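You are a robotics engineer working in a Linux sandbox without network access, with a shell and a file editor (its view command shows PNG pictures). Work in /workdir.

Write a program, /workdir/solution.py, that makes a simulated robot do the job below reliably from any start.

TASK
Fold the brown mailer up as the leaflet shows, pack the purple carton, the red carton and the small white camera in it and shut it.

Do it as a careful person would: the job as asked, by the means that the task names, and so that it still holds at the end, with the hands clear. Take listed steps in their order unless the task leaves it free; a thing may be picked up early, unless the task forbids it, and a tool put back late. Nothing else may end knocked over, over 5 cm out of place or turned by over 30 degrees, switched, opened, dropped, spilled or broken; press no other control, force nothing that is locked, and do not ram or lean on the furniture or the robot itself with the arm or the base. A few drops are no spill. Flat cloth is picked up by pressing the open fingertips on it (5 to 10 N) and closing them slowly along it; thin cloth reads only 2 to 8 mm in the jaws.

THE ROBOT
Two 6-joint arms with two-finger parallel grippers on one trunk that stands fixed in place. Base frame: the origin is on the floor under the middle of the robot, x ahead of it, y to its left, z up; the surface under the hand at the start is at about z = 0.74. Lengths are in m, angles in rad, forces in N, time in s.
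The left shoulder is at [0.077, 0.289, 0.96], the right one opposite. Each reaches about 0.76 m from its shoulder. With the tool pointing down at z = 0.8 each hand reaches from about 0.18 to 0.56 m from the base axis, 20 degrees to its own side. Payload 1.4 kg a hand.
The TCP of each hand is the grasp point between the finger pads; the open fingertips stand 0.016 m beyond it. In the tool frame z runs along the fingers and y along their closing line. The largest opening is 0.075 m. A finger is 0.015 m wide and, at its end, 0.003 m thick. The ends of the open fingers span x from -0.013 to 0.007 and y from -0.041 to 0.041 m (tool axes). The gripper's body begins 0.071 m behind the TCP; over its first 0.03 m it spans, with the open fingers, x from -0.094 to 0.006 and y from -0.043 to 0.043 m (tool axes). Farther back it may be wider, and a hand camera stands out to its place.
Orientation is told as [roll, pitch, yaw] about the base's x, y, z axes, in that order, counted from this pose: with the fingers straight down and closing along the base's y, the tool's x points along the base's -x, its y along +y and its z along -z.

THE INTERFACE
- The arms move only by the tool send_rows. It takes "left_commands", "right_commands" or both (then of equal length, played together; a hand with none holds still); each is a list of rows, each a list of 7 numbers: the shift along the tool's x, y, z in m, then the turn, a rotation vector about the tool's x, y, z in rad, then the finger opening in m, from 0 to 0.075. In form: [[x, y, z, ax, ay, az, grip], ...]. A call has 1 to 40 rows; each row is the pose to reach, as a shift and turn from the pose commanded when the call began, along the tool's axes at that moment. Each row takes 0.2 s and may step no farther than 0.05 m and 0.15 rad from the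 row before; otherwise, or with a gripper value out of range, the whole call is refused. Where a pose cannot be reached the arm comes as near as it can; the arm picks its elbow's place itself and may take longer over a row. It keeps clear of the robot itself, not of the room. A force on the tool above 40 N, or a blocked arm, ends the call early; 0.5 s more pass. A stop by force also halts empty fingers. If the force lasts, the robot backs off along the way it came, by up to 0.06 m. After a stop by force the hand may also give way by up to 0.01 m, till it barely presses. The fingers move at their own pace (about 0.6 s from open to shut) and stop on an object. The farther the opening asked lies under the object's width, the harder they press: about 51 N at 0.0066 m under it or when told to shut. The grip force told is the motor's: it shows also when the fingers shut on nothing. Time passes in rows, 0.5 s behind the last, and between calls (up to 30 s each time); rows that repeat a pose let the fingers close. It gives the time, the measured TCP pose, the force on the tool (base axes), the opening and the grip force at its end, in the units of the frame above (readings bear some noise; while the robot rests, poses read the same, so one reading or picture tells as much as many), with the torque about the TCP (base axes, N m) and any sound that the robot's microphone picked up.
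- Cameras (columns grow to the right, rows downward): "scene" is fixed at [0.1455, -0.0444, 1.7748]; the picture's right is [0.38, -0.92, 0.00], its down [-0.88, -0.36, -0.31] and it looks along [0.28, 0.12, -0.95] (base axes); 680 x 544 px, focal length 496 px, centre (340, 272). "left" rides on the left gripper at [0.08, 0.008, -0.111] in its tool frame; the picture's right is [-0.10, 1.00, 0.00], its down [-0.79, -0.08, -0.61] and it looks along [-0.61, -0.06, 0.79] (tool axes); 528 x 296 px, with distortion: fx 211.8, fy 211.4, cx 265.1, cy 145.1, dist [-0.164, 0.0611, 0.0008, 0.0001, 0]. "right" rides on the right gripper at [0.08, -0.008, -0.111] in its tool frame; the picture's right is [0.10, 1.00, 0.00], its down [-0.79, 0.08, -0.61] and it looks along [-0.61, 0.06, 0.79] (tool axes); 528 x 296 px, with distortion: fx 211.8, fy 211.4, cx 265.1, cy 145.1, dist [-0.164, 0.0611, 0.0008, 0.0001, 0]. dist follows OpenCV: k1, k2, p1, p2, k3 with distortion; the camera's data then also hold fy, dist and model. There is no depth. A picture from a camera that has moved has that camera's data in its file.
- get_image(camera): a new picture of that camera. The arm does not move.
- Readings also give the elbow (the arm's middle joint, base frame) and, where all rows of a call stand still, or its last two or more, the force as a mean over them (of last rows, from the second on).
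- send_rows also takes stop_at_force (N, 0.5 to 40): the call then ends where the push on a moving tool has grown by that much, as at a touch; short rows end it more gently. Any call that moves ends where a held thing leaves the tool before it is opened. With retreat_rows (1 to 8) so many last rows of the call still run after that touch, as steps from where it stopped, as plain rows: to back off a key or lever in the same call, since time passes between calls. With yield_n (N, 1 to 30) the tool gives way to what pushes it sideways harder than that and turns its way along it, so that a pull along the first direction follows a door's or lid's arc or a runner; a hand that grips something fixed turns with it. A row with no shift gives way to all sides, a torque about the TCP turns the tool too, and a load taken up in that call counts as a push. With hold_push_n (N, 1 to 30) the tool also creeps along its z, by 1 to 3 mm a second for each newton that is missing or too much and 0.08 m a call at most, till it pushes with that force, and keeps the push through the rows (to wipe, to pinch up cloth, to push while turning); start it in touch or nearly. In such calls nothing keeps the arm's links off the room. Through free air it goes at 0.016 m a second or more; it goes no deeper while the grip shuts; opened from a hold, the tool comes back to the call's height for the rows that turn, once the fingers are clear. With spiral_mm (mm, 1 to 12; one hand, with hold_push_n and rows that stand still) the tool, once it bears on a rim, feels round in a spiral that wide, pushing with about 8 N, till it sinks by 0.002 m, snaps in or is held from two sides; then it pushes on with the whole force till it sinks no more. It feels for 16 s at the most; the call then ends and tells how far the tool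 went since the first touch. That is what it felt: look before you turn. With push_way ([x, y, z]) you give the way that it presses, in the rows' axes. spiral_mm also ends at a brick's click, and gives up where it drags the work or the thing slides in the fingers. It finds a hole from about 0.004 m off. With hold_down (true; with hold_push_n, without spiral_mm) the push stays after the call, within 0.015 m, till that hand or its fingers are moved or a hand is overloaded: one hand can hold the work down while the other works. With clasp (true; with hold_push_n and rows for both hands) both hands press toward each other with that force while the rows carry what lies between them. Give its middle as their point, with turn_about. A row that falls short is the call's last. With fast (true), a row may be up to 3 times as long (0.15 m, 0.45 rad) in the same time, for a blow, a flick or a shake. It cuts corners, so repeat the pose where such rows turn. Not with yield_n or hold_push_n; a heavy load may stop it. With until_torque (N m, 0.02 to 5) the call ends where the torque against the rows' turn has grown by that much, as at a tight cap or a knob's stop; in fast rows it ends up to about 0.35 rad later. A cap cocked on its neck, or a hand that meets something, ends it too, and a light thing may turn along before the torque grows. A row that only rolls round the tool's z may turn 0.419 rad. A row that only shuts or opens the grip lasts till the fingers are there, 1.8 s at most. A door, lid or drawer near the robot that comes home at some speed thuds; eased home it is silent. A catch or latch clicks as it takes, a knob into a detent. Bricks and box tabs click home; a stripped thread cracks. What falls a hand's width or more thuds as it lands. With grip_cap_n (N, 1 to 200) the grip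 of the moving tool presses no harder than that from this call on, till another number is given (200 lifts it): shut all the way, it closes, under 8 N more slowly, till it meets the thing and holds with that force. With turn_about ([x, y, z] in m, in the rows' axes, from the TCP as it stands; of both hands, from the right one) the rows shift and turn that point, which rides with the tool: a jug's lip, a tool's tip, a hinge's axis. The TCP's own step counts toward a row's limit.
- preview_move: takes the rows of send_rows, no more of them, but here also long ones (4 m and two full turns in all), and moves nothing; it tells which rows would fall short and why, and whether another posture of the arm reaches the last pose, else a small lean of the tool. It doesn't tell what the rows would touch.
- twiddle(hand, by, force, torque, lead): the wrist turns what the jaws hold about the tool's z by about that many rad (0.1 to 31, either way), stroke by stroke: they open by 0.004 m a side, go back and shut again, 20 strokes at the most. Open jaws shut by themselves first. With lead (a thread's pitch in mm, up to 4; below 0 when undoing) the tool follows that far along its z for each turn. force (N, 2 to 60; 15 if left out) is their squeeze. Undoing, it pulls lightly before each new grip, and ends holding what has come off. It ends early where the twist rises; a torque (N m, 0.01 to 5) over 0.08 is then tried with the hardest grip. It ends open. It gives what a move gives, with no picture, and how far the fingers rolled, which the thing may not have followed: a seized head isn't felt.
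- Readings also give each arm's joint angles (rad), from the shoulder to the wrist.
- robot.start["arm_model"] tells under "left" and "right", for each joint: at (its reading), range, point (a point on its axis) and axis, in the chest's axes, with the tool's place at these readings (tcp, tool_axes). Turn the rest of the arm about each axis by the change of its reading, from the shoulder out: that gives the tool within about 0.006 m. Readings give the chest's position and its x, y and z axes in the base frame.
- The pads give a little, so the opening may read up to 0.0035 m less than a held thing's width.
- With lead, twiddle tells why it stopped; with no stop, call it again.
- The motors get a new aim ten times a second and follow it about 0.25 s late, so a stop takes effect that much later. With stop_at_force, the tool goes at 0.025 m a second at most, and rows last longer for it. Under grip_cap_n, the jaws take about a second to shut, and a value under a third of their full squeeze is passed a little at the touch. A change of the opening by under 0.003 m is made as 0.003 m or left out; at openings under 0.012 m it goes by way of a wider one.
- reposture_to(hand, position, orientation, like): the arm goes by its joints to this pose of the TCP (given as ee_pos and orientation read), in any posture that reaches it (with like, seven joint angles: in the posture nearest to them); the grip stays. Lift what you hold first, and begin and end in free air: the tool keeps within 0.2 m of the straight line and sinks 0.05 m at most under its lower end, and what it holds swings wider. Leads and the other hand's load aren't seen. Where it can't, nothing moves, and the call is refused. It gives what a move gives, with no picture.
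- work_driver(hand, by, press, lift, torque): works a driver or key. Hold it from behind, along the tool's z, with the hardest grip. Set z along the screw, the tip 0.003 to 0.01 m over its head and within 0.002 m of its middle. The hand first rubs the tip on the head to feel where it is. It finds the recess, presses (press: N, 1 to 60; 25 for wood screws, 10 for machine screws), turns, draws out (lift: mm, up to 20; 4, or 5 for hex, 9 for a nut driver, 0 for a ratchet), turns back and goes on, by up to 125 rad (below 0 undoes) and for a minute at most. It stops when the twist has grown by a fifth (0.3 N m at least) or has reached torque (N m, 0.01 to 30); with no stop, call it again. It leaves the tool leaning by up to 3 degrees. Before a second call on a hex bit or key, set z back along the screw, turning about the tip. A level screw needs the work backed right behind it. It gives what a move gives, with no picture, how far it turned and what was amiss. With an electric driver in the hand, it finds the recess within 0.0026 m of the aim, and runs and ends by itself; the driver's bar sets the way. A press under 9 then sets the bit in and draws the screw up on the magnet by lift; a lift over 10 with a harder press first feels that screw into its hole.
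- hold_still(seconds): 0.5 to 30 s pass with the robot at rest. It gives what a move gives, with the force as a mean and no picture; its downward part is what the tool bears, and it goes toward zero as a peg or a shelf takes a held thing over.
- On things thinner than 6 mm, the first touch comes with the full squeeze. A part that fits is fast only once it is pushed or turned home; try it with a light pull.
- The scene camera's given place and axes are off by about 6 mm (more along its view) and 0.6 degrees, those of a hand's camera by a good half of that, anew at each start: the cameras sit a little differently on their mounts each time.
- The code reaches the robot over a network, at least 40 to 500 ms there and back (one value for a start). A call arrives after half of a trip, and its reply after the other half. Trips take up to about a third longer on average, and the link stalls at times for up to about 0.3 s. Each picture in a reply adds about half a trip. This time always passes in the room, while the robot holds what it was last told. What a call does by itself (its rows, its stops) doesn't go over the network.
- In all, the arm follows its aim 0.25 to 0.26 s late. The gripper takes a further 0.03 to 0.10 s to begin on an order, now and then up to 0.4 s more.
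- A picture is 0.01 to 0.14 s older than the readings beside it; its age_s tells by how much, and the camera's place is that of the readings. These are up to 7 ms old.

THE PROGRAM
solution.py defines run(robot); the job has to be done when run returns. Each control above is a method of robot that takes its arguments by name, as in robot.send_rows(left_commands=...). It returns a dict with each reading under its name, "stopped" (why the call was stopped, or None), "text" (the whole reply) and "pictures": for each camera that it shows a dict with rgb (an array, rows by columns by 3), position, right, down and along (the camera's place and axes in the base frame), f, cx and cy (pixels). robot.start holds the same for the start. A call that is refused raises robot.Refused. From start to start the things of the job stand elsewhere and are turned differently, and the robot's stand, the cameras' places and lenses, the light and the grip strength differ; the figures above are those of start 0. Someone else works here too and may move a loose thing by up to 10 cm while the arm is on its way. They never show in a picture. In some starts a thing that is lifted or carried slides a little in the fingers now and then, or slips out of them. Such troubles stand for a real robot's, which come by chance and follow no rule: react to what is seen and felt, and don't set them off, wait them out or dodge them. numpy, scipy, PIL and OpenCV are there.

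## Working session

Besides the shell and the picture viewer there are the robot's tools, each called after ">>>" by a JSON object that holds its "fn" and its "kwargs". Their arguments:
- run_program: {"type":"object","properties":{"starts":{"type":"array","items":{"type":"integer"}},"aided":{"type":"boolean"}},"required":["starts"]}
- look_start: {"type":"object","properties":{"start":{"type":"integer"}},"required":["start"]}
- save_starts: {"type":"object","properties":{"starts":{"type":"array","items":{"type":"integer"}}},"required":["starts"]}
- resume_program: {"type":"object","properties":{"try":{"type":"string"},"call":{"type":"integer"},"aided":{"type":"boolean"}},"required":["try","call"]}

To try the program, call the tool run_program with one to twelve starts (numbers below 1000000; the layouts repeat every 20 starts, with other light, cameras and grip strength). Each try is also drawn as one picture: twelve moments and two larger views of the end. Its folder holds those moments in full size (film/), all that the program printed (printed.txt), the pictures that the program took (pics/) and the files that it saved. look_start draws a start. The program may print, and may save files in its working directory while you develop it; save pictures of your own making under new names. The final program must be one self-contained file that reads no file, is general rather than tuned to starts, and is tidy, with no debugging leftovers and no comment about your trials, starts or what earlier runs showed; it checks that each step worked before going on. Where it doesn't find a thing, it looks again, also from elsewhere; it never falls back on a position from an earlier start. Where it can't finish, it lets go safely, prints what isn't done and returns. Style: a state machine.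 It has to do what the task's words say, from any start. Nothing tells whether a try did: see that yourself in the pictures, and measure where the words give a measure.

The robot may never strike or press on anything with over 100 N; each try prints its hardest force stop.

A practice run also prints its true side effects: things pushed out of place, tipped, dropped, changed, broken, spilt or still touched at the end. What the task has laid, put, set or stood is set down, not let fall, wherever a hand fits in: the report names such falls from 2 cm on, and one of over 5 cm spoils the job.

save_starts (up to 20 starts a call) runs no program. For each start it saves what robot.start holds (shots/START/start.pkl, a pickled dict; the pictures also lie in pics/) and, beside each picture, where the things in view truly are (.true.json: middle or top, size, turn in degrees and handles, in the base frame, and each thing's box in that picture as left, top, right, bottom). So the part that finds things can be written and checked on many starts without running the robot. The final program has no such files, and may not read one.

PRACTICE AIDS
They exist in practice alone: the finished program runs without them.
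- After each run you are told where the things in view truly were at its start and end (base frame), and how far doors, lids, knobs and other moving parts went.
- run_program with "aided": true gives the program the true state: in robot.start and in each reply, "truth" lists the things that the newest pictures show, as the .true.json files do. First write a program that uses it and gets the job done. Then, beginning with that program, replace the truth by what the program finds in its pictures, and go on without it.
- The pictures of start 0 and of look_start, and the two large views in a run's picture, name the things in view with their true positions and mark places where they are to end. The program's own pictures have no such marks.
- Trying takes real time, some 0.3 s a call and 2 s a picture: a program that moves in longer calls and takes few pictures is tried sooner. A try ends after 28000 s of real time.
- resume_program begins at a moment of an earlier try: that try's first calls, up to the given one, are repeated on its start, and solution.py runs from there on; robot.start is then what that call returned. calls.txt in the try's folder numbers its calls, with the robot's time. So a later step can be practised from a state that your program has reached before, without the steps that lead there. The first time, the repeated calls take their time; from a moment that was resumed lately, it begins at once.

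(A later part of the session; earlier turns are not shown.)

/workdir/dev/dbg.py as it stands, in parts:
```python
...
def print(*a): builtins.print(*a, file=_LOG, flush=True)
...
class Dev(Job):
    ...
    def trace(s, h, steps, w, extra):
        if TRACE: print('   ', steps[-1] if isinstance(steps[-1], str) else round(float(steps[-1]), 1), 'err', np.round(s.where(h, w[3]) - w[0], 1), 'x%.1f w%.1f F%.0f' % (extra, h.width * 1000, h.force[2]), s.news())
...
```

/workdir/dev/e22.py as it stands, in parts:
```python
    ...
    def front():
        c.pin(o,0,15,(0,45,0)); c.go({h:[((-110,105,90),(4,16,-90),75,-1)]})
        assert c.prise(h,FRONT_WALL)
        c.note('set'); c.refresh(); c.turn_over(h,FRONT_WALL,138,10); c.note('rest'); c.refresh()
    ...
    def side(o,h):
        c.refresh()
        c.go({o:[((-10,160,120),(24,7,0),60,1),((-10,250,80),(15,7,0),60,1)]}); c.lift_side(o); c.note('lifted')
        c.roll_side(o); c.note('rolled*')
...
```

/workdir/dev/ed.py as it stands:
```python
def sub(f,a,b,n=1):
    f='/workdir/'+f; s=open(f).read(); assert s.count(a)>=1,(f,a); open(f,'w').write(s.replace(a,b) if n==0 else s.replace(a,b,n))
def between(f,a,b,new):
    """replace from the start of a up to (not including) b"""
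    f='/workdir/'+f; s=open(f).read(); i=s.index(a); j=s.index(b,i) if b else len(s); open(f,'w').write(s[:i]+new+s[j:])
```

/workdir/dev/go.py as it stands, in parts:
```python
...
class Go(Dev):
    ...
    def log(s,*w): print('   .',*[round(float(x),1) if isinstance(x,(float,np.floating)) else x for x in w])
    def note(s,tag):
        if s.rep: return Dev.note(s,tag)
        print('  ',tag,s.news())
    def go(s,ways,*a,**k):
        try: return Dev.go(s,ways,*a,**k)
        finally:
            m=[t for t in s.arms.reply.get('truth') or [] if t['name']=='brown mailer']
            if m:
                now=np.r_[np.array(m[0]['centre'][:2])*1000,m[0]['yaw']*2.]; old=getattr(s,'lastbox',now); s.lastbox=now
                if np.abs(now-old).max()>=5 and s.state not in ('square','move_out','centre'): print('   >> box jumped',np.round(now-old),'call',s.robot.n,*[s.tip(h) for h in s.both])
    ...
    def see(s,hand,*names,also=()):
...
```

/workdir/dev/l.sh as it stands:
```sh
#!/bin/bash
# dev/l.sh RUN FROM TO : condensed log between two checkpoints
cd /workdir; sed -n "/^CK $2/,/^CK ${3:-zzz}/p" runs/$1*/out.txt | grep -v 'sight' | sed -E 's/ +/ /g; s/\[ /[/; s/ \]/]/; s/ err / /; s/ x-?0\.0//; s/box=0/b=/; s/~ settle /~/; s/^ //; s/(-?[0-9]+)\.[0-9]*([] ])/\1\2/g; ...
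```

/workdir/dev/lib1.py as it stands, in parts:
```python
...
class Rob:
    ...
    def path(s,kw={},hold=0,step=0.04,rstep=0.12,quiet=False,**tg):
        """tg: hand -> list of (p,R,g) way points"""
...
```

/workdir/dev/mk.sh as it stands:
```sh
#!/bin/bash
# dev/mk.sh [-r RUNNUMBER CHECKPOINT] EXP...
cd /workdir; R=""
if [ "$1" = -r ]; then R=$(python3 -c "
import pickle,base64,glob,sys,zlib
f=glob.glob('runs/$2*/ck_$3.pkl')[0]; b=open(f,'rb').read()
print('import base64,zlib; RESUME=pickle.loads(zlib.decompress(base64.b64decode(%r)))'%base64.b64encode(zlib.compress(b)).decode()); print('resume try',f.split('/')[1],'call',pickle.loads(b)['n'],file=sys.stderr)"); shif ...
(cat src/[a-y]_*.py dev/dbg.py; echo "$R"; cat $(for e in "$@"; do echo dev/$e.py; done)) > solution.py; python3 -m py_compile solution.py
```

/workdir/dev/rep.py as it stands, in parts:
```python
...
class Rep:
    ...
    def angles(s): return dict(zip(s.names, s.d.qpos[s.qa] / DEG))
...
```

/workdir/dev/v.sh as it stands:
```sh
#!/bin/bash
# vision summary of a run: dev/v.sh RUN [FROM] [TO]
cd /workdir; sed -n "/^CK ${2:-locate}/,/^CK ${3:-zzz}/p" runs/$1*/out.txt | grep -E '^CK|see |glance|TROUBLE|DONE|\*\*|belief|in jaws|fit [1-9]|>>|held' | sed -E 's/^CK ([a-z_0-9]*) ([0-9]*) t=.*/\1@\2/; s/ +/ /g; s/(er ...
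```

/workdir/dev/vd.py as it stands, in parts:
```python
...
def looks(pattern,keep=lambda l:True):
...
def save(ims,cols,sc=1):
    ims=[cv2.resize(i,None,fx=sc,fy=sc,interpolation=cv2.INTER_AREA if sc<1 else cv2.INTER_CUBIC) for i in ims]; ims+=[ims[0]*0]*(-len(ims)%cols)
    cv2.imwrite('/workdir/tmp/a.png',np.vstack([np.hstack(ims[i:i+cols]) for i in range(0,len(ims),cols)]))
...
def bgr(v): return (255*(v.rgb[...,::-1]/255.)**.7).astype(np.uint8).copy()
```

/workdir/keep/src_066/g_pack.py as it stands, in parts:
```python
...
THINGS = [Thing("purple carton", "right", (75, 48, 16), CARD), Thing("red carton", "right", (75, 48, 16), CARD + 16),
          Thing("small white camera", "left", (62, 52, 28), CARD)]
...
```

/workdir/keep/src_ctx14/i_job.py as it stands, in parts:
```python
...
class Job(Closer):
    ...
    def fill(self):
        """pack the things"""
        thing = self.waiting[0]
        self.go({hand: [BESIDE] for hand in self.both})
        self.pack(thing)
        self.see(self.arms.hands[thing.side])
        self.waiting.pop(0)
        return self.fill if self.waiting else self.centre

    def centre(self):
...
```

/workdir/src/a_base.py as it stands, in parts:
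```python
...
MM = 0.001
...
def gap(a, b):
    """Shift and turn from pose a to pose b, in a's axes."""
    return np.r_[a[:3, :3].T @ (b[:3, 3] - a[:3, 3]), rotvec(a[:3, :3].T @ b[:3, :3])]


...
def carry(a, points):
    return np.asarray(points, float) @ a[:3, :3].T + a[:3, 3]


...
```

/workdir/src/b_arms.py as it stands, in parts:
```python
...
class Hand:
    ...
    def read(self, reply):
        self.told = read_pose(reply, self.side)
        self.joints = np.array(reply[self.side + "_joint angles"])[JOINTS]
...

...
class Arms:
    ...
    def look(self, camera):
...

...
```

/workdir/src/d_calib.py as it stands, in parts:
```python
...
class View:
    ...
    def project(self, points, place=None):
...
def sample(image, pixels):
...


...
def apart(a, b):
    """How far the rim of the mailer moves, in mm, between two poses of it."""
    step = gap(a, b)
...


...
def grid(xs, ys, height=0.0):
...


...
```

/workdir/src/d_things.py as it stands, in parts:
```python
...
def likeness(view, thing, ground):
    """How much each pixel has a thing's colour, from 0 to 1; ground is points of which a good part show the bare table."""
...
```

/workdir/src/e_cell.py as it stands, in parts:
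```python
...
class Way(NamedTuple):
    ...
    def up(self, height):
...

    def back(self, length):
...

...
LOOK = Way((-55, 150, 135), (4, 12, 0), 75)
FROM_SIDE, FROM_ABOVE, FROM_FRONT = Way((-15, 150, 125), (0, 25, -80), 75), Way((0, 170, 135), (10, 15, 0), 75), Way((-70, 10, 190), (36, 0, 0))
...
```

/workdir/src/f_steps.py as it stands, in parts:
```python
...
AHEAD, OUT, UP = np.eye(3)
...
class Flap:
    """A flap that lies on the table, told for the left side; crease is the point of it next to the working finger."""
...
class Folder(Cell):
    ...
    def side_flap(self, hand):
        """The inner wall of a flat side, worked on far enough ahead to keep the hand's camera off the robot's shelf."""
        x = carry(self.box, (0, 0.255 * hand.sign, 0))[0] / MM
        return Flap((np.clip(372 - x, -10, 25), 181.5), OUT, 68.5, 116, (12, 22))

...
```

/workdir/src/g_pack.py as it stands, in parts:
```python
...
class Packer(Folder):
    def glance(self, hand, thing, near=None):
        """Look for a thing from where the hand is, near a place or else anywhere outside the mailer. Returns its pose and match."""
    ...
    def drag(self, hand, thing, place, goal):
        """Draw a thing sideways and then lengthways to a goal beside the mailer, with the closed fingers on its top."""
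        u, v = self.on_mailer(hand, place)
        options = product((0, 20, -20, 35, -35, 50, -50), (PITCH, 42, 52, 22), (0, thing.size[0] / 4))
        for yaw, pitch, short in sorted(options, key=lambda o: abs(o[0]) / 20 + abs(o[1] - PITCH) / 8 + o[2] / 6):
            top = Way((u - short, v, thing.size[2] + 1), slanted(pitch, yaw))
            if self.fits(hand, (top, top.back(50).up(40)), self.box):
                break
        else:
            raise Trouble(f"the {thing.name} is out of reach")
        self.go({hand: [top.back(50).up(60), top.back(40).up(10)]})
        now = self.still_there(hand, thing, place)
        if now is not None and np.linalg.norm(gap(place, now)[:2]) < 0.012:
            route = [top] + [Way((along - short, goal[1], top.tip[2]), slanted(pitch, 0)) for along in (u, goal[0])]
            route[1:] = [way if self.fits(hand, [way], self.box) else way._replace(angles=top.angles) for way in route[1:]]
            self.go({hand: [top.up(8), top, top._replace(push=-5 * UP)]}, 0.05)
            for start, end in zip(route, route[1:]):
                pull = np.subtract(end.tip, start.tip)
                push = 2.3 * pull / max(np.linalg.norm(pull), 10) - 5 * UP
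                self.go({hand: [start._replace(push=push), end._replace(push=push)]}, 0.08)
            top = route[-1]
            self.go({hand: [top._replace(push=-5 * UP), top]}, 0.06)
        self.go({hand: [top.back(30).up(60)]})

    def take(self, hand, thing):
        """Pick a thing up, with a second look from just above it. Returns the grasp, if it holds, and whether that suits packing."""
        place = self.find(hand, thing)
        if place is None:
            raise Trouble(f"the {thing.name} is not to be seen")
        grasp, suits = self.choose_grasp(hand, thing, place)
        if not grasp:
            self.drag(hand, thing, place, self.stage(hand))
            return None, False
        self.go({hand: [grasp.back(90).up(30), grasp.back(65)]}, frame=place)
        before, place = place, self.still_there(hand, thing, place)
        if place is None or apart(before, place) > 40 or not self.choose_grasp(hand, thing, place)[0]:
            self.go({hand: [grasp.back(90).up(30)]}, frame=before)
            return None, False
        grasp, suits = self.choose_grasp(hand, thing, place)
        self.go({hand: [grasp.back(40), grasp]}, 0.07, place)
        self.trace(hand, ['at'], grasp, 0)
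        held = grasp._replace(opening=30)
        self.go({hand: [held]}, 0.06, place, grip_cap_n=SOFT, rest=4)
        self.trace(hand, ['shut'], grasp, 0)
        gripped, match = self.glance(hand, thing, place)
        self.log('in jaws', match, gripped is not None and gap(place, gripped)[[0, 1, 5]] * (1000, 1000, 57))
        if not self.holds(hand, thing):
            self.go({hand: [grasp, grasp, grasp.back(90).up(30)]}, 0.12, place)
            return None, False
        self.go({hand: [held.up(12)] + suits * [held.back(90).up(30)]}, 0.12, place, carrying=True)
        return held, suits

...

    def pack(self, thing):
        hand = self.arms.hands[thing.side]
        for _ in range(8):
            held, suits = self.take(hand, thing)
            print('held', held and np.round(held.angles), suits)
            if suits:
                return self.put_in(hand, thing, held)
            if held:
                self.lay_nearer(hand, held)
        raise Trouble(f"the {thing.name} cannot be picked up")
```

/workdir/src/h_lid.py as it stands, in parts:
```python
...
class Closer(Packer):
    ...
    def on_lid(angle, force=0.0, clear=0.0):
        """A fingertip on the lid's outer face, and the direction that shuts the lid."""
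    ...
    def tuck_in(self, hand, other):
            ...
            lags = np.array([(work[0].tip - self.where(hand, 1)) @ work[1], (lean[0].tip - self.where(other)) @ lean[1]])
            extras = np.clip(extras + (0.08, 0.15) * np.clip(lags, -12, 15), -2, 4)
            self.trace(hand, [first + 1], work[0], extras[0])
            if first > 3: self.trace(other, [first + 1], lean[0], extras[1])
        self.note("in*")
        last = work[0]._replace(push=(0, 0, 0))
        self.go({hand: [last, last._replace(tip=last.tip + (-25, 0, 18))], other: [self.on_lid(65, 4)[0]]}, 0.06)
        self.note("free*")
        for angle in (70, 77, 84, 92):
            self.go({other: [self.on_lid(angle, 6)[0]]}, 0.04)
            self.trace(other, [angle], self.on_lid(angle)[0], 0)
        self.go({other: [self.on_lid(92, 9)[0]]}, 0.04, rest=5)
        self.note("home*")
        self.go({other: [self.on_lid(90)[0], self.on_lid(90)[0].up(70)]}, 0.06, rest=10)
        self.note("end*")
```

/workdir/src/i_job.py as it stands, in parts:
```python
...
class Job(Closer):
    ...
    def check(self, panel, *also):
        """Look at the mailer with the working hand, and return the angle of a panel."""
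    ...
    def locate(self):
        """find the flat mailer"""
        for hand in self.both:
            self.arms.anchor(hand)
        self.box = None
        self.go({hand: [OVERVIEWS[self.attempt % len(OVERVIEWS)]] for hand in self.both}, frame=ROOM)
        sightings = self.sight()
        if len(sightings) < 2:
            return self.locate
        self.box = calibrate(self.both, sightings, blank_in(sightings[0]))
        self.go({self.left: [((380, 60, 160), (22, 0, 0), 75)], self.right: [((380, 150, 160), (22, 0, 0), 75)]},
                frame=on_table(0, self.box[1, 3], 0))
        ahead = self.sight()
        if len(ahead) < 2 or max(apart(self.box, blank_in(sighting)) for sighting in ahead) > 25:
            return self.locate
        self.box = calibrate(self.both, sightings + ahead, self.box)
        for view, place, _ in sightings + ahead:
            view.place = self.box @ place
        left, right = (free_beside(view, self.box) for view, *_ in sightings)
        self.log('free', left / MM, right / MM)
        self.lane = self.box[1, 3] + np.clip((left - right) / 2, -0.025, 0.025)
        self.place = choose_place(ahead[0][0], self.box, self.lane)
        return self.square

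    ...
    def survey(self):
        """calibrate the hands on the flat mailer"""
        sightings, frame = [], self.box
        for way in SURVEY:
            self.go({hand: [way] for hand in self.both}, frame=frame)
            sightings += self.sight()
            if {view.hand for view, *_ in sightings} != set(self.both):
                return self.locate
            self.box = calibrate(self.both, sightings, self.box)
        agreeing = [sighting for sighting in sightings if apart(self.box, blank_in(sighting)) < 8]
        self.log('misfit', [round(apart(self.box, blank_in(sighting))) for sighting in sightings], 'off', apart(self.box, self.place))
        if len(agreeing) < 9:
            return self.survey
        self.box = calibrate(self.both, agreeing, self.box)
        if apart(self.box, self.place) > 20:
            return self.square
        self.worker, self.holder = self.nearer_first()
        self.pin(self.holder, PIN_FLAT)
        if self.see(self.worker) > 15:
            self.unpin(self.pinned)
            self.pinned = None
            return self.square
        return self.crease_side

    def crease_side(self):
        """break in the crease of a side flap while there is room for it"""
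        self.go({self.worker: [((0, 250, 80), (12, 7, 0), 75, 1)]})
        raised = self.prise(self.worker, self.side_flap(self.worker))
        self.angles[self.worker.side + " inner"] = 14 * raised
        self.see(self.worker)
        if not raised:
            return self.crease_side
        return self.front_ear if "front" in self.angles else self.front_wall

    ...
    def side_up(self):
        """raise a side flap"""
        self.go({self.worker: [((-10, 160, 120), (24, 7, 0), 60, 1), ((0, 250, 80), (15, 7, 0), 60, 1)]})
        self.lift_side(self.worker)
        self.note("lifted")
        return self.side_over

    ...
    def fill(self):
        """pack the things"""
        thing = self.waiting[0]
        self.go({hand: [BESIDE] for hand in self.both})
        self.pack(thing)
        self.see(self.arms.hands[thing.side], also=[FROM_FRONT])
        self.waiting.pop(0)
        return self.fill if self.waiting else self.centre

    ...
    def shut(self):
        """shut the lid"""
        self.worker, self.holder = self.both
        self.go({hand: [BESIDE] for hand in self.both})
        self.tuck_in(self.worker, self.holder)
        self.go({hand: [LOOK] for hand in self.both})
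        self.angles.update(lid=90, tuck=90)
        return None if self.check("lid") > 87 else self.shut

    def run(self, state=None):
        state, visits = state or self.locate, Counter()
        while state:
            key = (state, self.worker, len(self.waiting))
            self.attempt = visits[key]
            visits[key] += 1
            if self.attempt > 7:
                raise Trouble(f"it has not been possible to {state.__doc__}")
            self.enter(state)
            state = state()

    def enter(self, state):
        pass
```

```bash
cd /workdir
python3 - <<'E'
import sys; sys.path.insert(0,'dev')
from ed import *
sub('src/f_steps.py','''        """The inner wall of a flat side, worked on far enough ahead to keep the hand's camera off the robot's shelf."""''','''        """The inner wall of a flat side. The hand stands between the robot's shelf and what is beside the lid, and leans back from that."""''')
sub('src/f_steps.py','Flap((np.clip(372 - x, -10, 25), 181.5), OUT, 68.5, 116, (12, 22))','Flap((np.clip(366 - x, -10, 25), 181.5), OUT, 68.5, 116, (24, 24))')
sub('src/i_job.py','self.go({self.worker: [((0, 250, 80), (12, 7, 0), 75, 1)]})','self.go({self.worker: [((-10, 245, 90), (24, 7, 0), 75, 1)]})')
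sub('src/i_job.py','((0, 250, 80), (15, 7, 0), 60, 1)]','((-10, 245, 90), (24, 7, 0), 60, 1)]')
sub('src/i_job.py','np.clip((left - right) / 2, -0.025, 0.025)','np.clip((left - right) / 2 + 0.004, -0.025, 0.025)     # what stands on the right is the taller')
sub('src/i_job.py','''        if apart(self.box, self.place) > 20:
            return self.square
''','''        if apart(self.box, self.place) > 25:
            return self.square
        self.lane += self.box[1, 3] - frame[1, 3]
''')
sub('src/g_pack.py','''        gripped, match = self.glance(hand, thing, place)
        self.log('in jaws', match, gripped is not None and gap(place, gripped)[[0, 1, 5]] * (1000, 1000, 57))
''','')
sub('src/g_pack.py','''    def pack(self, thing):''','''    def lies_inside(self, hand, thing):
        """Whether a thing's colour covers enough of the part of the mailer's inside that shows from the front."""
        self.go({hand: [FROM_FRONT]})
        view = self.arms.look(hand.side)
        self.go({hand: [LOOK]})
        ground = grid(np.arange(0.34, 0.6, 0.01), self.box[1, 3] + np.arange(-0.26, 0.26, 0.01))
        inside = carry(self.box, np.array(list(product(range(0, 52, 2), range(-80, 81, 2), [thing.floor + thing.size[2]]))) * MM)
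        area = 4 * sample(likeness(view, thing, ground), view.project(inside)).sum()
        self.log('inside', area)
        return area > 600

    def pack(self, thing):''')
sub('src/i_job.py','''        self.see(self.arms.hands[thing.side], also=[FROM_FRONT])
        self.waiting.pop(0)
''','''        self.see(self.arms.hands[thing.side])
        if self.lies_inside(self.arms.hands[thing.side], thing):
            self.waiting.pop(0)
''')
between('src/h_lid.py','''        for angle in (70, 77, 84, 92):''',None,'''        self.press_lid(other, 70)

    def press_lid(self, hand, first):
        """Press the lid home with a fingertip that is at it or just above it."""
        for angle in np.linspace(first, 92, 4):
            self.go({hand: [self.on_lid(angle, 6)[0]]}, 0.04)
            self.trace(hand, [angle], self.on_lid(angle)[0], 0)
        self.go({hand: [self.on_lid(92, 9)[0]]}, 0.04, rest=5)
        self.note("home*")
        self.go({hand: [self.on_lid(90)[0], self.on_lid(90)[0].up(70)]}, 0.06, rest=10)
        self.note("end*")
''')
between('src/i_job.py','''        self.go({hand: [LOOK] for hand in self.both})
        self.angles.update(lid''','    def run(','''        self.angles.update(lid=90, tuck=90)
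        return self.inspect

    def inspect(self):
        """keep the lid shut"""
        self.go({hand: [LOOK] for hand in self.both})
        lid = self.check("lid", FROM_SIDE)
        if lid > max(88 - 2 * self.attempt, 84):
            return None
        if lid < 62:
            self.angles["tuck"] = 45
            return self.centre
        self.go({self.holder: [self.on_lid(lid)[0].up(60), self.on_lid(lid, 0, 10)[0]]})
        self.press_lid(self.holder, lid)
        return self.inspect

''')
sub('dev/v.sh','in jaws','inside')
E
cat > tmp/i0.py <<'E'
exec(open('/workdir/dev/vd.py').read())
ims=[]
for o in looks('074',lambda l:l['state']=='fill' and l['tag']=='see'):
    if o.hand.width>.01: continue
    ground = grid(np.arange(0.34, 0.6, 0.01), o.box[1, 3] + np.arange(-0.26, 0.26, 0.01)); im=bgr(o.view)
    for t in THINGS:
        inside = carry(o.box, np.array(list(product(range(0, 52, 2), range(-80, 81, 2), [t.floor + t.size[2]]))) * MM)
        print(o.name,t.name,round(4*sample(likeness(o.view,t,ground),o.view.project(inside)).sum()))
    ims.append(im[:200,90:440])
save(ims,3,1)
E
python3 tmp/i0.py; dev/mk.sh go
```

```text
Traceback (most recent call last):
  File "/workdir/tmp/i0.py", line 10, in <module>
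    save(ims,3,1)
    ~~~~^^^^^^^^^
  File "<string>", line 26, in save
IndexError: list index out of range
```

View /workdir/tmp/a.png

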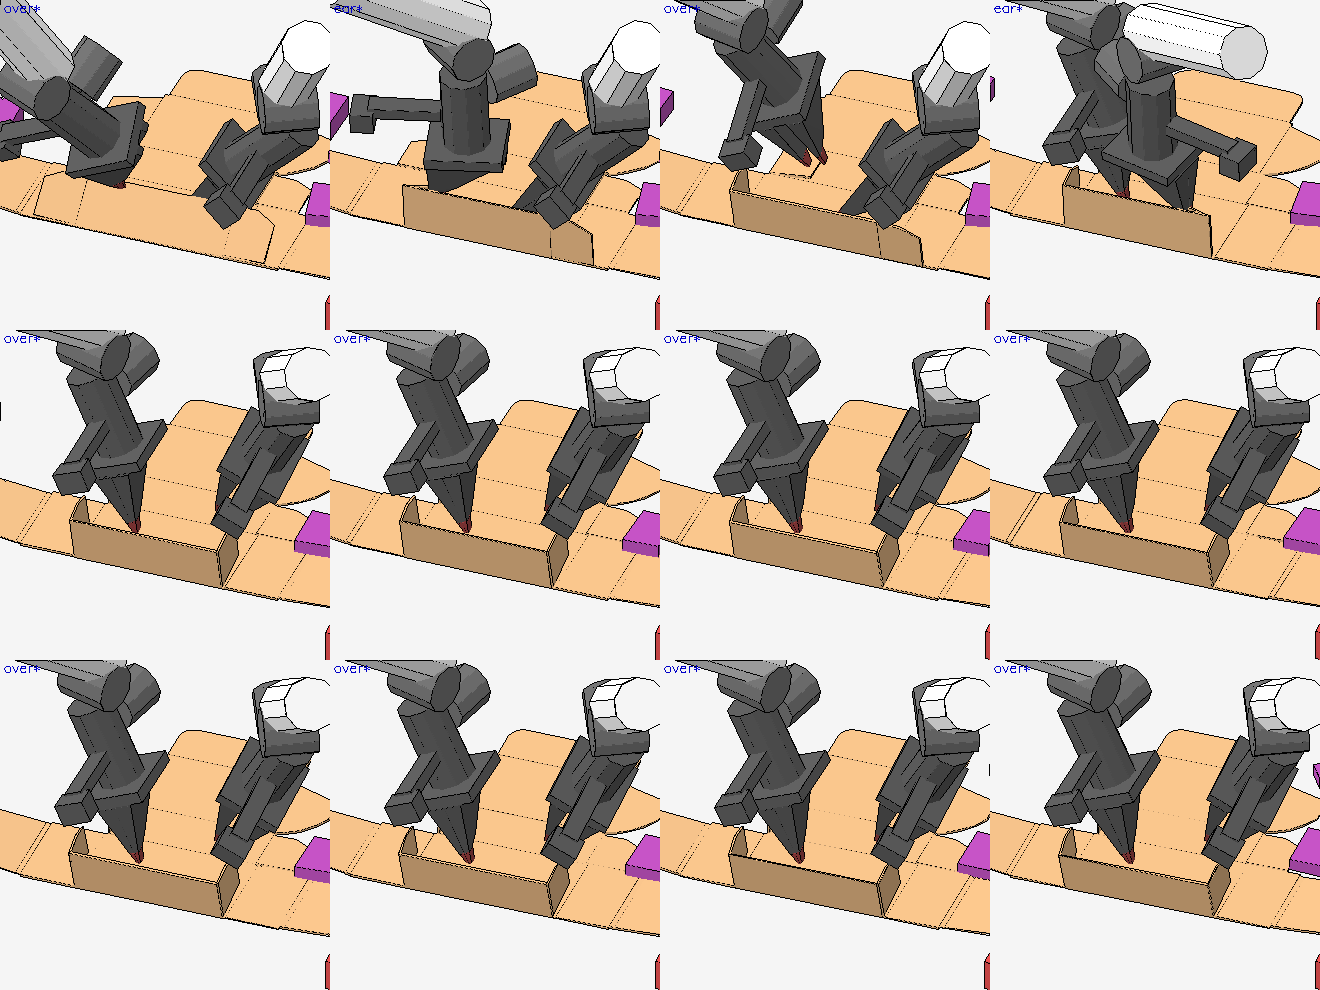

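```bash
cd /workdir && sed -i 's/if o.hand.width>.01: continue/print(o.hand.width)\n    if o.hand.width>.06: continue/' tmp/i0.py && python3 tmp/i0.py | paste -sd' '
```

```text
0.075 0.0482 074_4:58 purple carton 2660 074_4:58 red carton 0 074_4:58 small white camera 730 0.075 0.0391 074_4:63 purple carton 5 074_4:63 red carton 2281 074_4:63 small white camera 545 0.0748 0.0468 074_4:70 purple carton 3 074_4:70 red carton 2103 074_4:70 small white camera 2610
```

View /workdir/tmp/a.png

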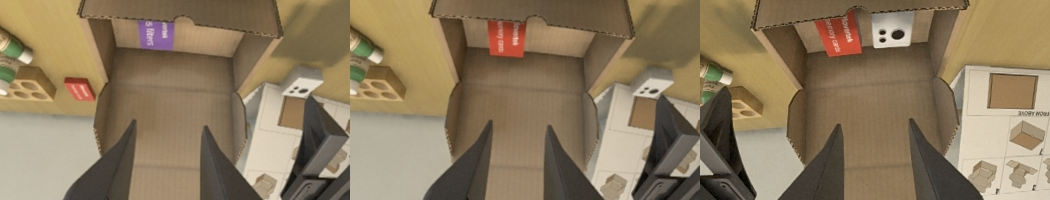

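```bash
cd /workdir && python3 - <<'E'
import sys; sys.path.insert(0,'dev')
from ed import *
sub('src/g_pack.py','return area > 600','return area > 1200')
sub('src/g_pack.py','self.go({hand: [top.back(50).up(60), top.back(40).up(10)]})','self.go({hand: [top.back(50).up(60), top.back(40).up(10)]}, grip_cap_n=200)')
E
dev/mk.sh go
```

```text
(no output)
```

>>> {"fn": "run_program", "kwargs": {"starts": [13,6,19], "aided": true}}

```text
start 13: the program ran to its end; ended at 496 s after 284 calls; force stops 0; side effects: mailer right front ear is still touched; mailer right back ear is still touched; mailer left side is still touched; mailer lid is still touched; mailer left roll is still touched; picture: runs/075_start13/film.png
truly, at the start (base frame, m): brown mailer middle [0.321, 0.004, 0.741], turned -93.0 degrees; purple carton middle [0.47, -0.195, 0.748], turned -90.0 degrees; brown mailer inside top [0.325, 0.004, 0.743], turned -93.0 degrees; red carton middle [0.61, -0.164, 0.748], turned -67.0 degrees; small white camera middle [0.448, 0.221, 0.754], turned -95.0 degrees; brown mailer right wall top middle [0.31, -0.174, 0.741], turned to 0.0 degrees (shut 90.0, open 0.0); brown mailer right inner wall middle [0.308, -0.212, 0.741], turned to 0.0 degrees (shut 90.0, open 0.0); brown mailer right outer wall middle [0.312, -0.135, 0.741], turned to 0.0 degrees (shut 90.0, open 0.0); travel bottle middle [0.445, -0.27, 0.782], turned -115.0 degrees; brown mailer right back ear middle [0.409, -0.129, 0.741], turned to 0.0 degrees (shut 90.0, open 0.0); travel bottle middle [0.445, -0.328, 0.782], turned -65.0 degrees; travel bottle middle [0.503, -0.27, 0.782], turned -90.0 degrees; brown mailer right front ear middle [0.218, -0.118, 0.741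], turned to -0.0 degrees (shut 90.0, open 0.0); folded red t-shirt middle [0.303, -0.358, 0.771], turned -89.0 degrees; folded yellow t-shirt middle [0.301, -0.355, 0.75], turned -91.0 degrees; brown mailer right lid wing middle [0.506, -0.126, 0.741], turned to 0.0 degrees (shut 90.0, open 0.0)
truly, at the end (base frame, m): brown mailer middle [0.397, 0.023, 0.741], turned -93.0 degrees; purple carton middle [0.48, -0.196, 0.748], turned -93.0 degrees; brown mailer inside top [0.401, 0.023, 0.743], turned -93.0 degrees; red carton middle [0.612, -0.166, 0.748], turned -67.0 degrees; small white camera middle [0.489, 0.226, 0.754], turned -90.0 degrees; brown mailer left inner wall middle [0.403, 0.118, 0.78], turned to 108.1 degrees (shut 90.0, open 0.0); brown mailer left outer wall middle [0.403, 0.126, 0.777], turned to 89.8 degrees (shut 90.0, open 0.0); brown mailer left back ear middle [0.436, 0.121, 0.775], turned to 89.6 degrees (shut 90.0, open 0.0); brown mailer right front ear middle [0.358, -0.074, 0.775], turned to 91.6 degrees (shut 90.0, open 0.0); brown mailer right back ear middle [0.424, -0.078, 0.775], turned to 91.8 degrees (shut 90.0, open 0.0); brown mailer left wall top middle [0.403, 0.123, 0.814], turned to 69.8 degrees (shut 90.0, open 0.0); brown mailer left front ear middle [0.37, 0.125, 0.775], turned to 89.6 degrees (shut 90.0, open 0.0); brown mailer right outer wall middle [0.389, -0.116, 0.742], turned to 0.4 degrees (shut 90.0, open 0.0); brown mailer right wall top middle [0.386, -0.155, 0.742], turned to -0.0 degrees (shut 90.0, open 0.0); brown mailer back wall middle [0.458, 0.019, 0.777], turned to 91.2 degrees (shut 90.0, open 0.0); brown mailer left lid wing middle [0.468, 0.137, 0.873], turned to -1.4 degrees (shut 90.0, open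 0.0)
truly, parts that move: brown mailer right wall top turns from 90 (shut) to 0 (open) degrees: 0 at the start, -1.4 to 0.4 on the way, -0 at the end; brown mailer right inner wall turns from 90 (shut) to 0 (open) degrees: 0 at the start, 0 to 33.8 on the way, 12.4 at the end; brown mailer right outer wall turns from 90 (shut) to 0 (open) degrees: 0 at the start, 0 to 0.6 on the way, 0.4 at the end; brown mailer right back ear turns from 90 (shut) to 0 (open) degrees: 0 at the start, 0 to 172 on the way, 91.8 at the end; brown mailer right front ear turns from 90 (shut) to 0 (open) degrees: -0 at the start, -14.2 to 164.9 on the way, 91.6 at the end; brown mailer right lid wing turns from 90 (shut) to 0 (open) degrees: 0 at the start, -0.9 to 0 on the way, -0.9 at the end; brown mailer left outer wall turns from 90 (shut) to 0 (open) degrees: 0 at the start, -0.1 to 90.4 on the way, 89.8 at the end; brown mailer left wall top turns from 90 (shut) to 0 (open) degrees: 0 at the start, -1.4 to 71.6 on the way, 69.8 at the end
TROUBLE side_over the tabs of the left side do not click in

start 6: the program ran to its end; ended at 646 s after 341 calls; force stops 2, the hardest at 55 N; side effects: mailer left front ear is still touched; mailer left back ear is still touched; mailer left dust is still touched; mailer right side is still touched; mailer right roll is still touched; picture: runs/075_start6/film.png
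truly, at the start (base frame, m): brown mailer middle [0.33, -0.051, 0.741], turned -88.0 degrees; purple carton middle [0.459, -0.269, 0.748], turned -81.0 degrees; brown mailer inside top [0.334, -0.051, 0.743], turned -88.0 degrees; red carton middle [0.619, -0.279, 0.748], turned -95.0 degrees; small white camera middle [0.496, 0.179, 0.754], turned -86.0 degrees; brown mailer left front ear middle [0.231, 0.073, 0.741], turned to -0.0 degrees (shut 90.0, open 0.0); brown mailer left outer wall middle [0.326, 0.087, 0.741], turned to 0.0 degrees (shut 90.0, open 0.0); brown mailer left wall top middle [0.325, 0.126, 0.741], turned to 0.0 degrees (shut 90.0, open 0.0); brown mailer right wall top middle [0.336, -0.229, 0.741], turned to 0.0 degrees (shut 90.0, open 0.0); brown mailer right inner wall middle [0.337, -0.267, 0.741], turned to 0.0 degrees (shut 90.0, open 0.0); brown mailer left inner wall middle [0.324, 0.165, 0.741], turned to 0.0 degrees (shut 90.0, open 0.0); brown mailer right outer wall middle [0.334, -0.19, 0.741], turned to 0.0 degrees (shut 90.0, open 0.0); brown mailer front wall middle [0.234, -0.054, 0.741], turned to 0.0 degrees (shut 90.0, open 0.0); brown mailer right front ear middle [0.238, -0.182, 0.741], turned to -0.0 degrees (shut 90.0, open 0.0); brown mailer left back ear middle [0.422, 0.079, 0.741], turned to 0.0 degrees (shut 90.0, open 0.0); travel bottle middle [0.445, -0.37, 0.782], turned -115.0 degrees
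truly, at the end (base frame, m): brown mailer middle [0.437, -0.073, 0.741], turned -91.0 degrees; purple carton middle [0.487, -0.303, 0.748], turned -94.0 degrees; brown mailer inside top [0.441, -0.073, 0.743], turned -91.0 degrees; red carton middle [0.642, -0.293, 0.748], turned -103.0 degrees; small white camera middle [0.534, 0.19, 0.754], turned -64.0 degrees; brown mailer left front ear middle [0.406, 0.027, 0.775], turned to 90.6 degrees (shut 90.0, open 0.0); brown mailer left back ear middle [0.471, 0.026, 0.775], turned to 91.3 degrees (shut 90.0, open 0.0); brown mailer right outer wall middle [0.436, -0.176, 0.777], turned to 90.6 degrees (shut 90.0, open 0.0); brown mailer left outer wall middle [0.439, 0.066, 0.742], turned to 0.4 degrees (shut 90.0, open 0.0); brown mailer right back ear middle [0.469, -0.169, 0.775], turned to 99.5 degrees (shut 90.0, open 0.0); brown mailer right wall top middle [0.436, -0.173, 0.814], turned to 56.3 degrees (shut 90.0, open 0.0); brown mailer right front ear middle [0.403, -0.168, 0.775], turned to 98.9 degrees (shut 90.0, open 0.0); brown mailer left wall top middle [0.44, 0.105, 0.742], turned to -0.0 degrees (shut 90.0, open 0.0); brown mailer right inner wall middle [0.436, -0.138, 0.83], turned to 10.2 degrees (shut 90.0, open 0.0); brown mailer right lid wing middle [0.498, -0.193, 0.873], turned to -2.7 degrees (shut 90.0, open 0.0); brown mailer front wall middle [0.377, -0.072, 0.777], turned to 92.2 degrees (shut 90.0, open 0.0)
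truly, parts that move: brown mailer left front ear turns from 90 (shut) to 0 (open) degrees: -0 at the start, -10.1 to 164.7 on the way, 90.6 at the end; brown mailer left outer wall turns from 90 (shut) to 0 (open) degrees: 0 at the start, 0 to 1.5 on the way, 0.4 at the end; brown mailer left wall top turns from 90 (shut) to 0 (open) degrees: 0 at the start, -1.3 to 0.3 on the way, -0 at the end; brown mailer right wall top turns from 90 (shut) to 0 (open) degrees: 0 at the start, -1 to 70.2 on the way, 56.3 at the end; brown mailer right inner wall turns from 90 (shut) to 0 (open) degrees: 0 at the start, 0 to 31 on the way, 10.2 at the end; brown mailer left inner wall turns from 90 (shut) to 0 (open) degrees: 0 at the start, 0 to 33 on the way, 12.4 at the end; brown mailer right outer wall turns from 90 (shut) to 0 (open) degrees: 0 at the start, -1.4 to 90.9 on the way, 90.6 at the end; brown mailer front wall turns from 90 (shut) to 0 (open) degrees: 0 at the start, 0 to 139.9 on the way, 92.2 at the end
TROUBLE side_over the tabs of the right side do not click in

start 19: the program ran to its end; ended at 717 s after 512 calls; force stops 0; side effects: none; picture: runs/075_start19/film.png
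truly, at the start (base frame, m): brown mailer middle [0.269, 0.058, 0.741], turned -73.0 degrees; purple carton middle [0.475, -0.112, 0.748], turned -65.0 degrees; brown mailer inside top [0.273, 0.059, 0.743], turned -73.0 degrees; red carton middle [0.609, -0.111, 0.748], turned -96.0 degrees; small white camera middle [0.472, 0.323, 0.754], turned -99.0 degrees; travel bottle middle [0.445, -0.336, 0.782], turned -90.0 degrees; folded red t-shirt middle [0.303, -0.308, 0.771], turned -89.0 degrees; brown mailer left back ear middle [0.322, 0.208, 0.741], turned to 0.0 degrees (shut 90.0, open 0.0); brown mailer left outer wall middle [0.228, 0.19, 0.741], turned to 0.0 degrees (shut 90.0, open 0.0); brown mailer left wall top middle [0.216, 0.227, 0.741], turned to 0.0 degrees (shut 90.0, open 0.0); folded yellow t-shirt middle [0.301, -0.305, 0.75], turned -91.0 degrees; travel bottle middle [0.503, -0.336, 0.782], turned -65.0 degrees; brown mailer back wall middle [0.362, 0.087, 0.741], turned to -0.0 degrees (shut 90.0, open 0.0); brown mailer left inner wall middle [0.205, 0.264, 0.741], turned to 0.0 degrees (shut 90.0, open 0.0); travel bottle middle [0.445, -0.278, 0.782], turned -65.0 degrees; brown mailer left lid wing middle [0.418, 0.228, 0.741], turned to 0.0 degrees (shut 90.0, open 0.0)
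truly, at the end (base frame, m): brown mailer right wall top middle [0.385, -0.101, 0.813], turned to 90.2 degrees (shut 90.0, open 0.0); brown mailer left wall top middle [0.394, 0.099, 0.813], turned to 87.9 degrees (shut 90.0, open 0.0); brown mailer right front ear middle [0.351, -0.1, 0.776], turned to 89.6 degrees (shut 90.0, open 0.0); brown mailer right lid wing middle [0.387, -0.093, 0.784], turned to 89.2 degrees (shut 90.0, open 0.0); brown mailer right outer wall middle [0.385, -0.104, 0.777], turned to 89.6 degrees (shut 90.0, open 0.0); brown mailer right inner wall middle [0.386, -0.097, 0.777], turned to 89.2 degrees (shut 90.0, open 0.0); brown mailer left outer wall middle [0.394, 0.102, 0.777], turned to 89.6 degrees (shut 90.0, open 0.0); brown mailer left lid wing middle [0.395, 0.09, 0.784], turned to 91.7 degrees (shut 90.0, open 0.0); brown mailer left inner wall middle [0.394, 0.095, 0.778], turned to 91.5 degrees (shut 90.0, open 0.0); travel bottle middle [0.445, -0.22, 0.782], turned -115.0 degrees; brown mailer lid middle [0.39, -0.001, 0.81], turned to 91.2 degrees (shut 90.0, open 0.0); brown mailer front wall middle [0.328, 0.002, 0.777], turned to 89.3 degrees (shut 90.0, open 0.0); brown mailer tuck flap middle [0.331, 0.002, 0.776], turned to 88.5 degrees (shut 90.0, open 0.0); folded red t-shirt middle [0.303, -0.308, 0.771], turned -89.0 degrees; travel bottle middle [0.445, -0.278, 0.782], turned -65.0 degrees; folded yellow t-shirt middle [0.301, -0.305, 0.75], turned -91.0 degrees
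truly, parts that move: brown mailer left back ear turns from 90 (shut) to 0 (open) degrees: 0 at the start, 0 to 172 on the way, 89.6 at the end; brown mailer left outer wall turns from 90 (shut) to 0 (open) degrees: 0 at the start, -2.3 to 90.6 on the way, 89.6 at the end; brown mailer left wall top turns from 90 (shut) to 0 (open) degrees: 0 at the start, -2.1 to 90.5 on the way, 87.9 at the end; brown mailer back wall turns from 90 (shut) to 0 (open) degrees: -0 at the start, -0 to 92.2 on the way, 91 at the end; brown mailer left inner wall turns from 90 (shut) to 0 (open) degrees: 0 at the start, 0 to 112.5 on the way, 91.5 at the end; brown mailer left lid wing turns from 90 (shut) to 0 (open) degrees: 0 at the start, -4.9 to 172 on the way, 91.7 at the end; brown mailer right wall top turns from 90 (shut) to 0 (open) degrees: 0 at the start, -1 to 98.4 on the way, 90.2 at the end; brown mailer right inner wall turns from 90 (shut) to 0 (open) degrees: 0 at the start, 0 to 94.9 on the way, 89.2 at the end
DONE
```

```bash
cd /workdir && dev/l.sh 075_start13 clamp zzz 120; echo; dev/v.sh 075_start6; echo;  dev/l.sh 075_start6 back_wall zzz 110 | cut -c1-2600
```

```text
CK clamp_r 230 t=386|~2.1|~2.2|~1.8|across [0 -1 1] w3 F0 rFE=97 rBE=96|down [-3 -0 6] w2 F11 lW=-3 front=82|down [-4 -0 8] w3 F18 rFE=96 lW=-2 front=87|down [-4 0 7] w3 F21 front=90|hard [-3 -0 5] w2 F19 front=92|. fit 0 0 14.8|. fit 1 0 15.5|see left {'front': '92/92', 'back': '98/92', 'left front ear': '94/92', 'left back ear': '85/86'} moved 15 [1 3 0] rFE=9
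side_up_l 248 t=415|25 [-1 -0 1] x-0 w50 F-2 rFE=94 linner=18 lT=4 louter=2 b=.391,0.024,-92.0|51 [-0 1 0] x-0 w40 F-2 rBE=94 linner=28 lT=10 louter=12|78 [-0 0 1] x-0 w30 F-0 linner=31 lT=12 louter=36|105 [-0 -2 2] x-0 w21 F-0 linner=29 lT=11 louter=62 b=.392,0.024,-92.0|lifted linner=14 lT=1 louter=27
side_over_l 257 t=430|5 [-2 -2 0] x-0 w23 F6 lT=13 linner=29 louter=90 lBE=92 lW=-4|6 [-2 -1 0] x-0 w23 F7 lT=28 linner=31|7 [-2 0 0] x-0 w24 F12 lT=54 lBE=93 lW=-2|8 [-7 -0 -3] x-0 w49 F4 lT=65 linner=34|9 [-8 -2 -1] x-1 w49 F4 linner=53 front=91|10 [-7 -1 -0] x-1 w45 F3 linner=71 back=91|11 [-6 1 -3] x-1 w32 F2 linner=95 rFE=93 lT=64|12 [-8 1 -5] x-1 w12 F2 linner=112 lBE=91 rFE=92 rBE=93 lFE=91 lT=65 b=.393,0.024,-93.0|rolled*|pressed [-10 0 -6] w15 F26 linner=103 lBE=90 lT=72 lFE=90|** STOP stopped in row 23 (left hand): the held thing left the tool|swept [-9 2 -5] w11 F19 linner=108 rBE=92 lT=70 b=.394,0.024,-93.0|home [-10 1 -6] w14 F25 linner=107|pressed [-11 2 -8] w14 F25 b=.395,0.024,-93.0|** STOP stopped in row 24 (left hand): the held thing left the tool|swept [-9 2 -6] w11 F23 linner=108 rFE=91 b=.396,0.023,-93.0|home [-9 1 -6] w14 F25 linner=107 rFE=92|pressed [-12 3 -11] w14 F24|** STOP stopped in row 26 (left hand): the held thing left the tool|swept [-8 2 -6] w10 F22 linner=109 lT=69 lW=-1 b=.397,0.023,-93.0|home [-8 1 -6] w14 F22 linner=108 lT=70|TROUBLE side_over the tabs of the left side do not click in 

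locate_@0 square_@8 square_1@18 square_2@28 survey_@31  belief [-7.0252 -6.754 -0.7265]  m3 [1.2 -0.5 0] crease_side_r@54  m1 [1.2 0.2 0] front_wall_r@69   fit 1 0.3 1.6  {front: 1/0} m2 [1.4 0.7 0.1] front_wall_r1@100   fit 1 0.3 1.7  {front: 1/1} m2 [1.7 1.2 0.2] front_wall_r2@140   fit 1 0.3 2.2  {front: 79/79} m2 [1 1.6 0.3] front_ear_r@173  {front ear: 91/93} m1 [1.2 1.4 0.3] make_room_r@183  pur q95 [103 190] [2 0 -0]  pur q85 [103 192] [1 -1 -0] make_room_r1@192  pur q95 [110 214] [3 -0 1]  red q92 [262 181] [4 0 -1] back_ear_r@196  {back ear: 98/99} m4 [0.4 0.8 0.7] change_hands_r@214  m1 [0.3 0.5 0.6] crease_side_l@220  m3 [0.1 1.2 0.4] front_ear_l@235  {front ear: 93/92} m1 [-0.5 1.3 0.4] make_room_l@244  sma q67 [78 278] [3 2 3]  sma q78 [80 277] [4 -1 3] back_ear_l@248  {back ear: 99/172} m2 [-0.3 0.4 0.3] back_wall_l@266  m2 [0 -0.1 0.5]   fit 1 0.4 5.5  {back: 91/92} m6 [0.4 1.2 0.1] clamp_l@290  >> box jumped [5 -4 6] call 301 [3.3 94.3 7.3] [16.6 111.5 51]   fit 1 0.2 18.1  {front: 91/92, back: 92/91, front ear: 97/93, back ear: 102/99} m18 [2.7 0.4 0] side_up_r@307 side_over_r@316  >> box jumped [2 7 -2] call 321 [-1.3 102.1 5.8] [5.6 114.2 77.3]  ** STOP stopped in row 2 (hand): the force on the tool passed its limit at 47 N (the readings are from after the  >> box jumped [7 -2 8] call 327 [3.3 103 6.7] [64.3 95 77]  >> box jumped [5 -2 6] call 328 [3 101.9 6.8] [76.3 85.9 78.9]  ** STOP stopped in row 2 (hand): the force on the tool passed its limit at 55 N (the readings are from after the TROUBLE side_over the tabs of the side do not click in 

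CK back_wall_l 266 t=493|. fit 0 0 2.5|see right {} moved 2 [0 -0 0] lBE=99 rBE=95|~1.0|gripped [-1 0 -3] w2 F1 rBE=89|20 [0 -1 -6] x0 w2 F-4 rBE=90 back=14|50 [-3 0 -5] w2 F-2 back=42 b=.41,-0.076,-100.0|78 [0 0 2] x0 w2 F5 back=63|92 [-10 1 -0] x-1 w2 F4 rBE=86 back=85|96 [-12 1 -0] w2 F4 rBE=83 back=91|pressed [-11 5 -3] w2 F14 rBE=73 back=92 rW=-3|. fit 0 0 5.9|. fit 1 0 5.5|see left {'back': '91/92'} moved 6 [0 1 0] lid=-3 b=.411,-0.076,-100.0
clamp_l 290 t=536|~3.7|~1.9|across [-0 -2 -1] w3 F-0 lFE=99 lBE=98 rW=-2 front=79|down [-0 -1 -2] w3 F5 lFE=98 lBE=97 rW=-1 front=86|down [-0 -0 -3] w3 F10 front=92|down [-0 -1 -1] w3 F14 rBE=72 b=.412,-0.076,-100.0|hard [-0 0 -2] w2 F14|>> box jumped [5 -4 6] call 301 [ 3 94 7] [ 16 111 51]|. fit 0 0 19.0|. fit 1 0 18.1|see right {'front': '91/92', 'back': '92/91', 'right front ear': '97/93', 'right back ear': '102/99'} moved 18
side_up_r 307 t=564|25 [-2 1 -0] x0 w50 F-2 rinner=13 rT=2 router=3 back=92|51 [-0 0 1] w40 F-1 rinner=26 rT=11 router=13 b=.418,-0.08,-97.0|78 [-0 -0 0] x-0 w29 F-0 rinner=27 rT=12 router=37|105 [-0 -3 3] x-0 w20 F-0 rinner=23 rT=9 router=66|lifted louter=2 rinner=13 rT=1 router=30
side_over_r 316 t=580|5 [-3 5 -5] x0 w23 F5 rT=5 lFE=92 lBE=92 router=90 rFE=96 rW=-2 b=.417,-0.079,-97.0|6 [-4 9 -4] x0 w23 F13 rT=10 router=91 rFE=101 rBE=102 rW=-3 b=.418,-0.079,-97.0|7 [10 13 0] x1 w23 F17 rT=13 rBE=109 rFE=108 b=.418,-0.078,-97.0|>> box jumped [2 7 -2] call 321 [ -1 102 5] [ 5 114 77]|8 [13 33 4] x4 w48 F17 lFE=93 rT=15 lBE=93 rBE=110 rFE=109 b=.42,-0.071,-98.0|9 [8 30 14] x5 w48 F32 rT=50 rinner=8 rW=-6|** STOP stopped in row 2 (right hand): the force on the tool passed its limit at 47 N (the readings are from a|10 [35 23 29] x5 w44 F26 rT=62 rW=-2 rBE=101 rinner=11 rFE=100 b=.423,-0.069,-97.0|>> box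 jumped [7 -2 8] call 327 [ 3 103 6] [64 95 77]|11 [50 7 46] x5 w31 F18 lBE=94 rBE=100 rinner=12 rFE=99 b=.43,-0.071,-93.0|>> box jumped [5 -2 6] call 328 [ 3 101 6] [76 85 78]|12 [47 -11 52] x3 w14 F15 lFE=92 lBE=92 b=.435,-0.073,-90.0|rolled*|pressed [40 -5 43] w14 F32 lFE=91 rT=64 rBE=99 rinner=11 router=90 rFE=95 b=.435,-0.074,-90.0|swept [41 -5 45] w11 F25 rT=67 rinner=10 rFE=93 b=.436,-0.074,-90.0|home [40 -3 42] w14 F29 rT=69 rW=-3|pressed [41 -4 42] w14 F32 rT=70 rW=-5|** STOP stopped in row 2 (right hand): the force on the tool passed its limit at 55 N (the readings are from a|swept [30 16 20] w11 F18 lFE=90 lBE=91 rT=54 rFE=96 rW=-3 b=.437,-0.073,-91.0|home [28 18 16] w13 F22|pressed [27 20 15] w13 F23 rT=53|swept [26 23 13] w12 F20 lFE=91 router=91 rBE=100 rT=57 rFE=99|home [25 24 12] w15 F20 rT=56|TROUBLE side_over the tabs of the right side do not click in 
```

```bash
cd /workdir && python3 - <<'E'
import glob,re
for d in sorted(glob.glob('runs/06[4-9]*')+glob.glob('runs/07*')):
    t=open(d+'/out.txt').read().split('\n'); st={}; out=''; on=False
    for l in t:
        for k,v in re.findall(r' (\w+)=(-?\d+)(?= |$)',l): st[k]=int(v)
        m=re.match(r'CK (\w+)',l)
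        if m:
            if out: print(out); out=''
            on=m[1].startswith('side_over'); s=m[1][10:11]
            if on: out=d[5:].replace('_start','_')+' '+s+' '
        if not on: continue
        m=re.match(r'\s+(\S+) err \[(.*?)\] x(\S+) w(\S+) F(\S+)',l)
        if m and m[1] in ('5.0','7.0','12.0','pressed','swept','home'):
            e=[round(float(x)) for x in m[2].split()]
            out+='%s%s%s %s/%s '%(m[1][:2].strip('.'),str(e[1:]).replace(' ','') if m[1] in('5.0','pressed') else '',' w%.0f'%float(m[4]) if m[1][0] in 'ps' else '',st.get(s+'T'),st.get(s+'inner'))
        if 'heard' in l: out+='CLICK%d '%l.count('click')
        if 'STOP' in l: out+='! '
    if out: print(out)
E
```

```text
064_1 l 5[-4,0] None/36 7 None/39 12 None/109 pr[1,-7] w15 None/104 sw w11 None/97 ho None/94 
064_1 r 5[57,10] None/20 7 None/20 12 None/20 pr[-8,-18] w15 None/20 sw w11 None/20 ho None/20 pr[-5,-19] w14 None/20 sw w11 None/20 ho None/20 pr[-4,-22] w15 None/20 sw w12 None/20 ho None/20 
068_1 l 5[-2,-4] None/29 7 None/63 12 None/105 pr[2,-6] w14 None/105 ! CLICK2 sw w12 None/97 ho None/96 
068_1 r 5[-8,1] None/35 7 None/37 12 None/73 pr[-2,-4] w21 None/79 ! sw w11 None/86 ho None/86 
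071_12 r 5[-5,4] 36/13 7 49/17 12 69/107 pr[0,-6] w15 70/107 ! CLICK2 sw w12 80/99 ho 82/98 
071_12 l 5[-4,1] 20/31 7 73/30 12 90/76 pr[-3,-1] w20 85/83 ! CLICK2 sw w11 94/86 ho 94/86 
071_15 l 5[-5,2] 16/36 7 37/47 12 49/124 pr[4,-8] w14 61/113 ! sw w12 82/97 ho 86/94 
071_15 r 5[-5,0] 22/30 7 53/30 12 81/87 pr[1,-7] w16 72/101 ! sw w12 89/90 ho 89/90 
071_4 l 5[-2,-1] 20/28 7 64/29 12 66/111 pr[1,-8] w16 72/103 ! sw w12 70/108 ho 70/107 pr[2,-10] w15 70/107 ! sw w11 70/108 ho 70/108 pr[3,-11] w14 70/108 ! sw w12 70/108 ho 70/108 
072_4 l ! ! 
074_4 l 5[0,-2] 15/28 7 49/27 12 62/115 pr[1,-8] w16 72/102 ! sw w12 81/98 ho 84/96 
074_4 r 5[-5,1] 20/29 7 67/28 12 94/69 pr[-4,0] w22 92/73 ! sw w12 93/86 ho 93/86 
075_13 l 5[-2,0] 13/29 7 54/31 12 65/112 pr[1,-6] w16 72/103 ! sw w12 70/108 ho 70/107 pr[2,-8] w15 70/107 ! sw w12 70/108 ho 70/107 pr[3,-12] w15 70/107 ! sw w11 69/109 ho 70/108 
075_19 l 5[0,0] 17/27 7 44/27 12 62/112 pr[2,-9] w14 71/104 ! sw w12 80/99 ho 83/96 
075_19 r 5[-3,1] 12/27 7 76/29 12 96/67 pr[-4,2] w21 94/70 ! sw w12 87/93 ho 88/92 
075_6 r 5[6,-6] 5/13 7 13/13 ! 12 62/12 pr[-5,43] w15 64/11 sw w12 67/10 ho 69/10 pr[-5,43] w15 70/10 ! sw w11 54/10 ho 54/10 pr[20,15] w14 53/10 sw w13 57/10 ho 56/10 
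```

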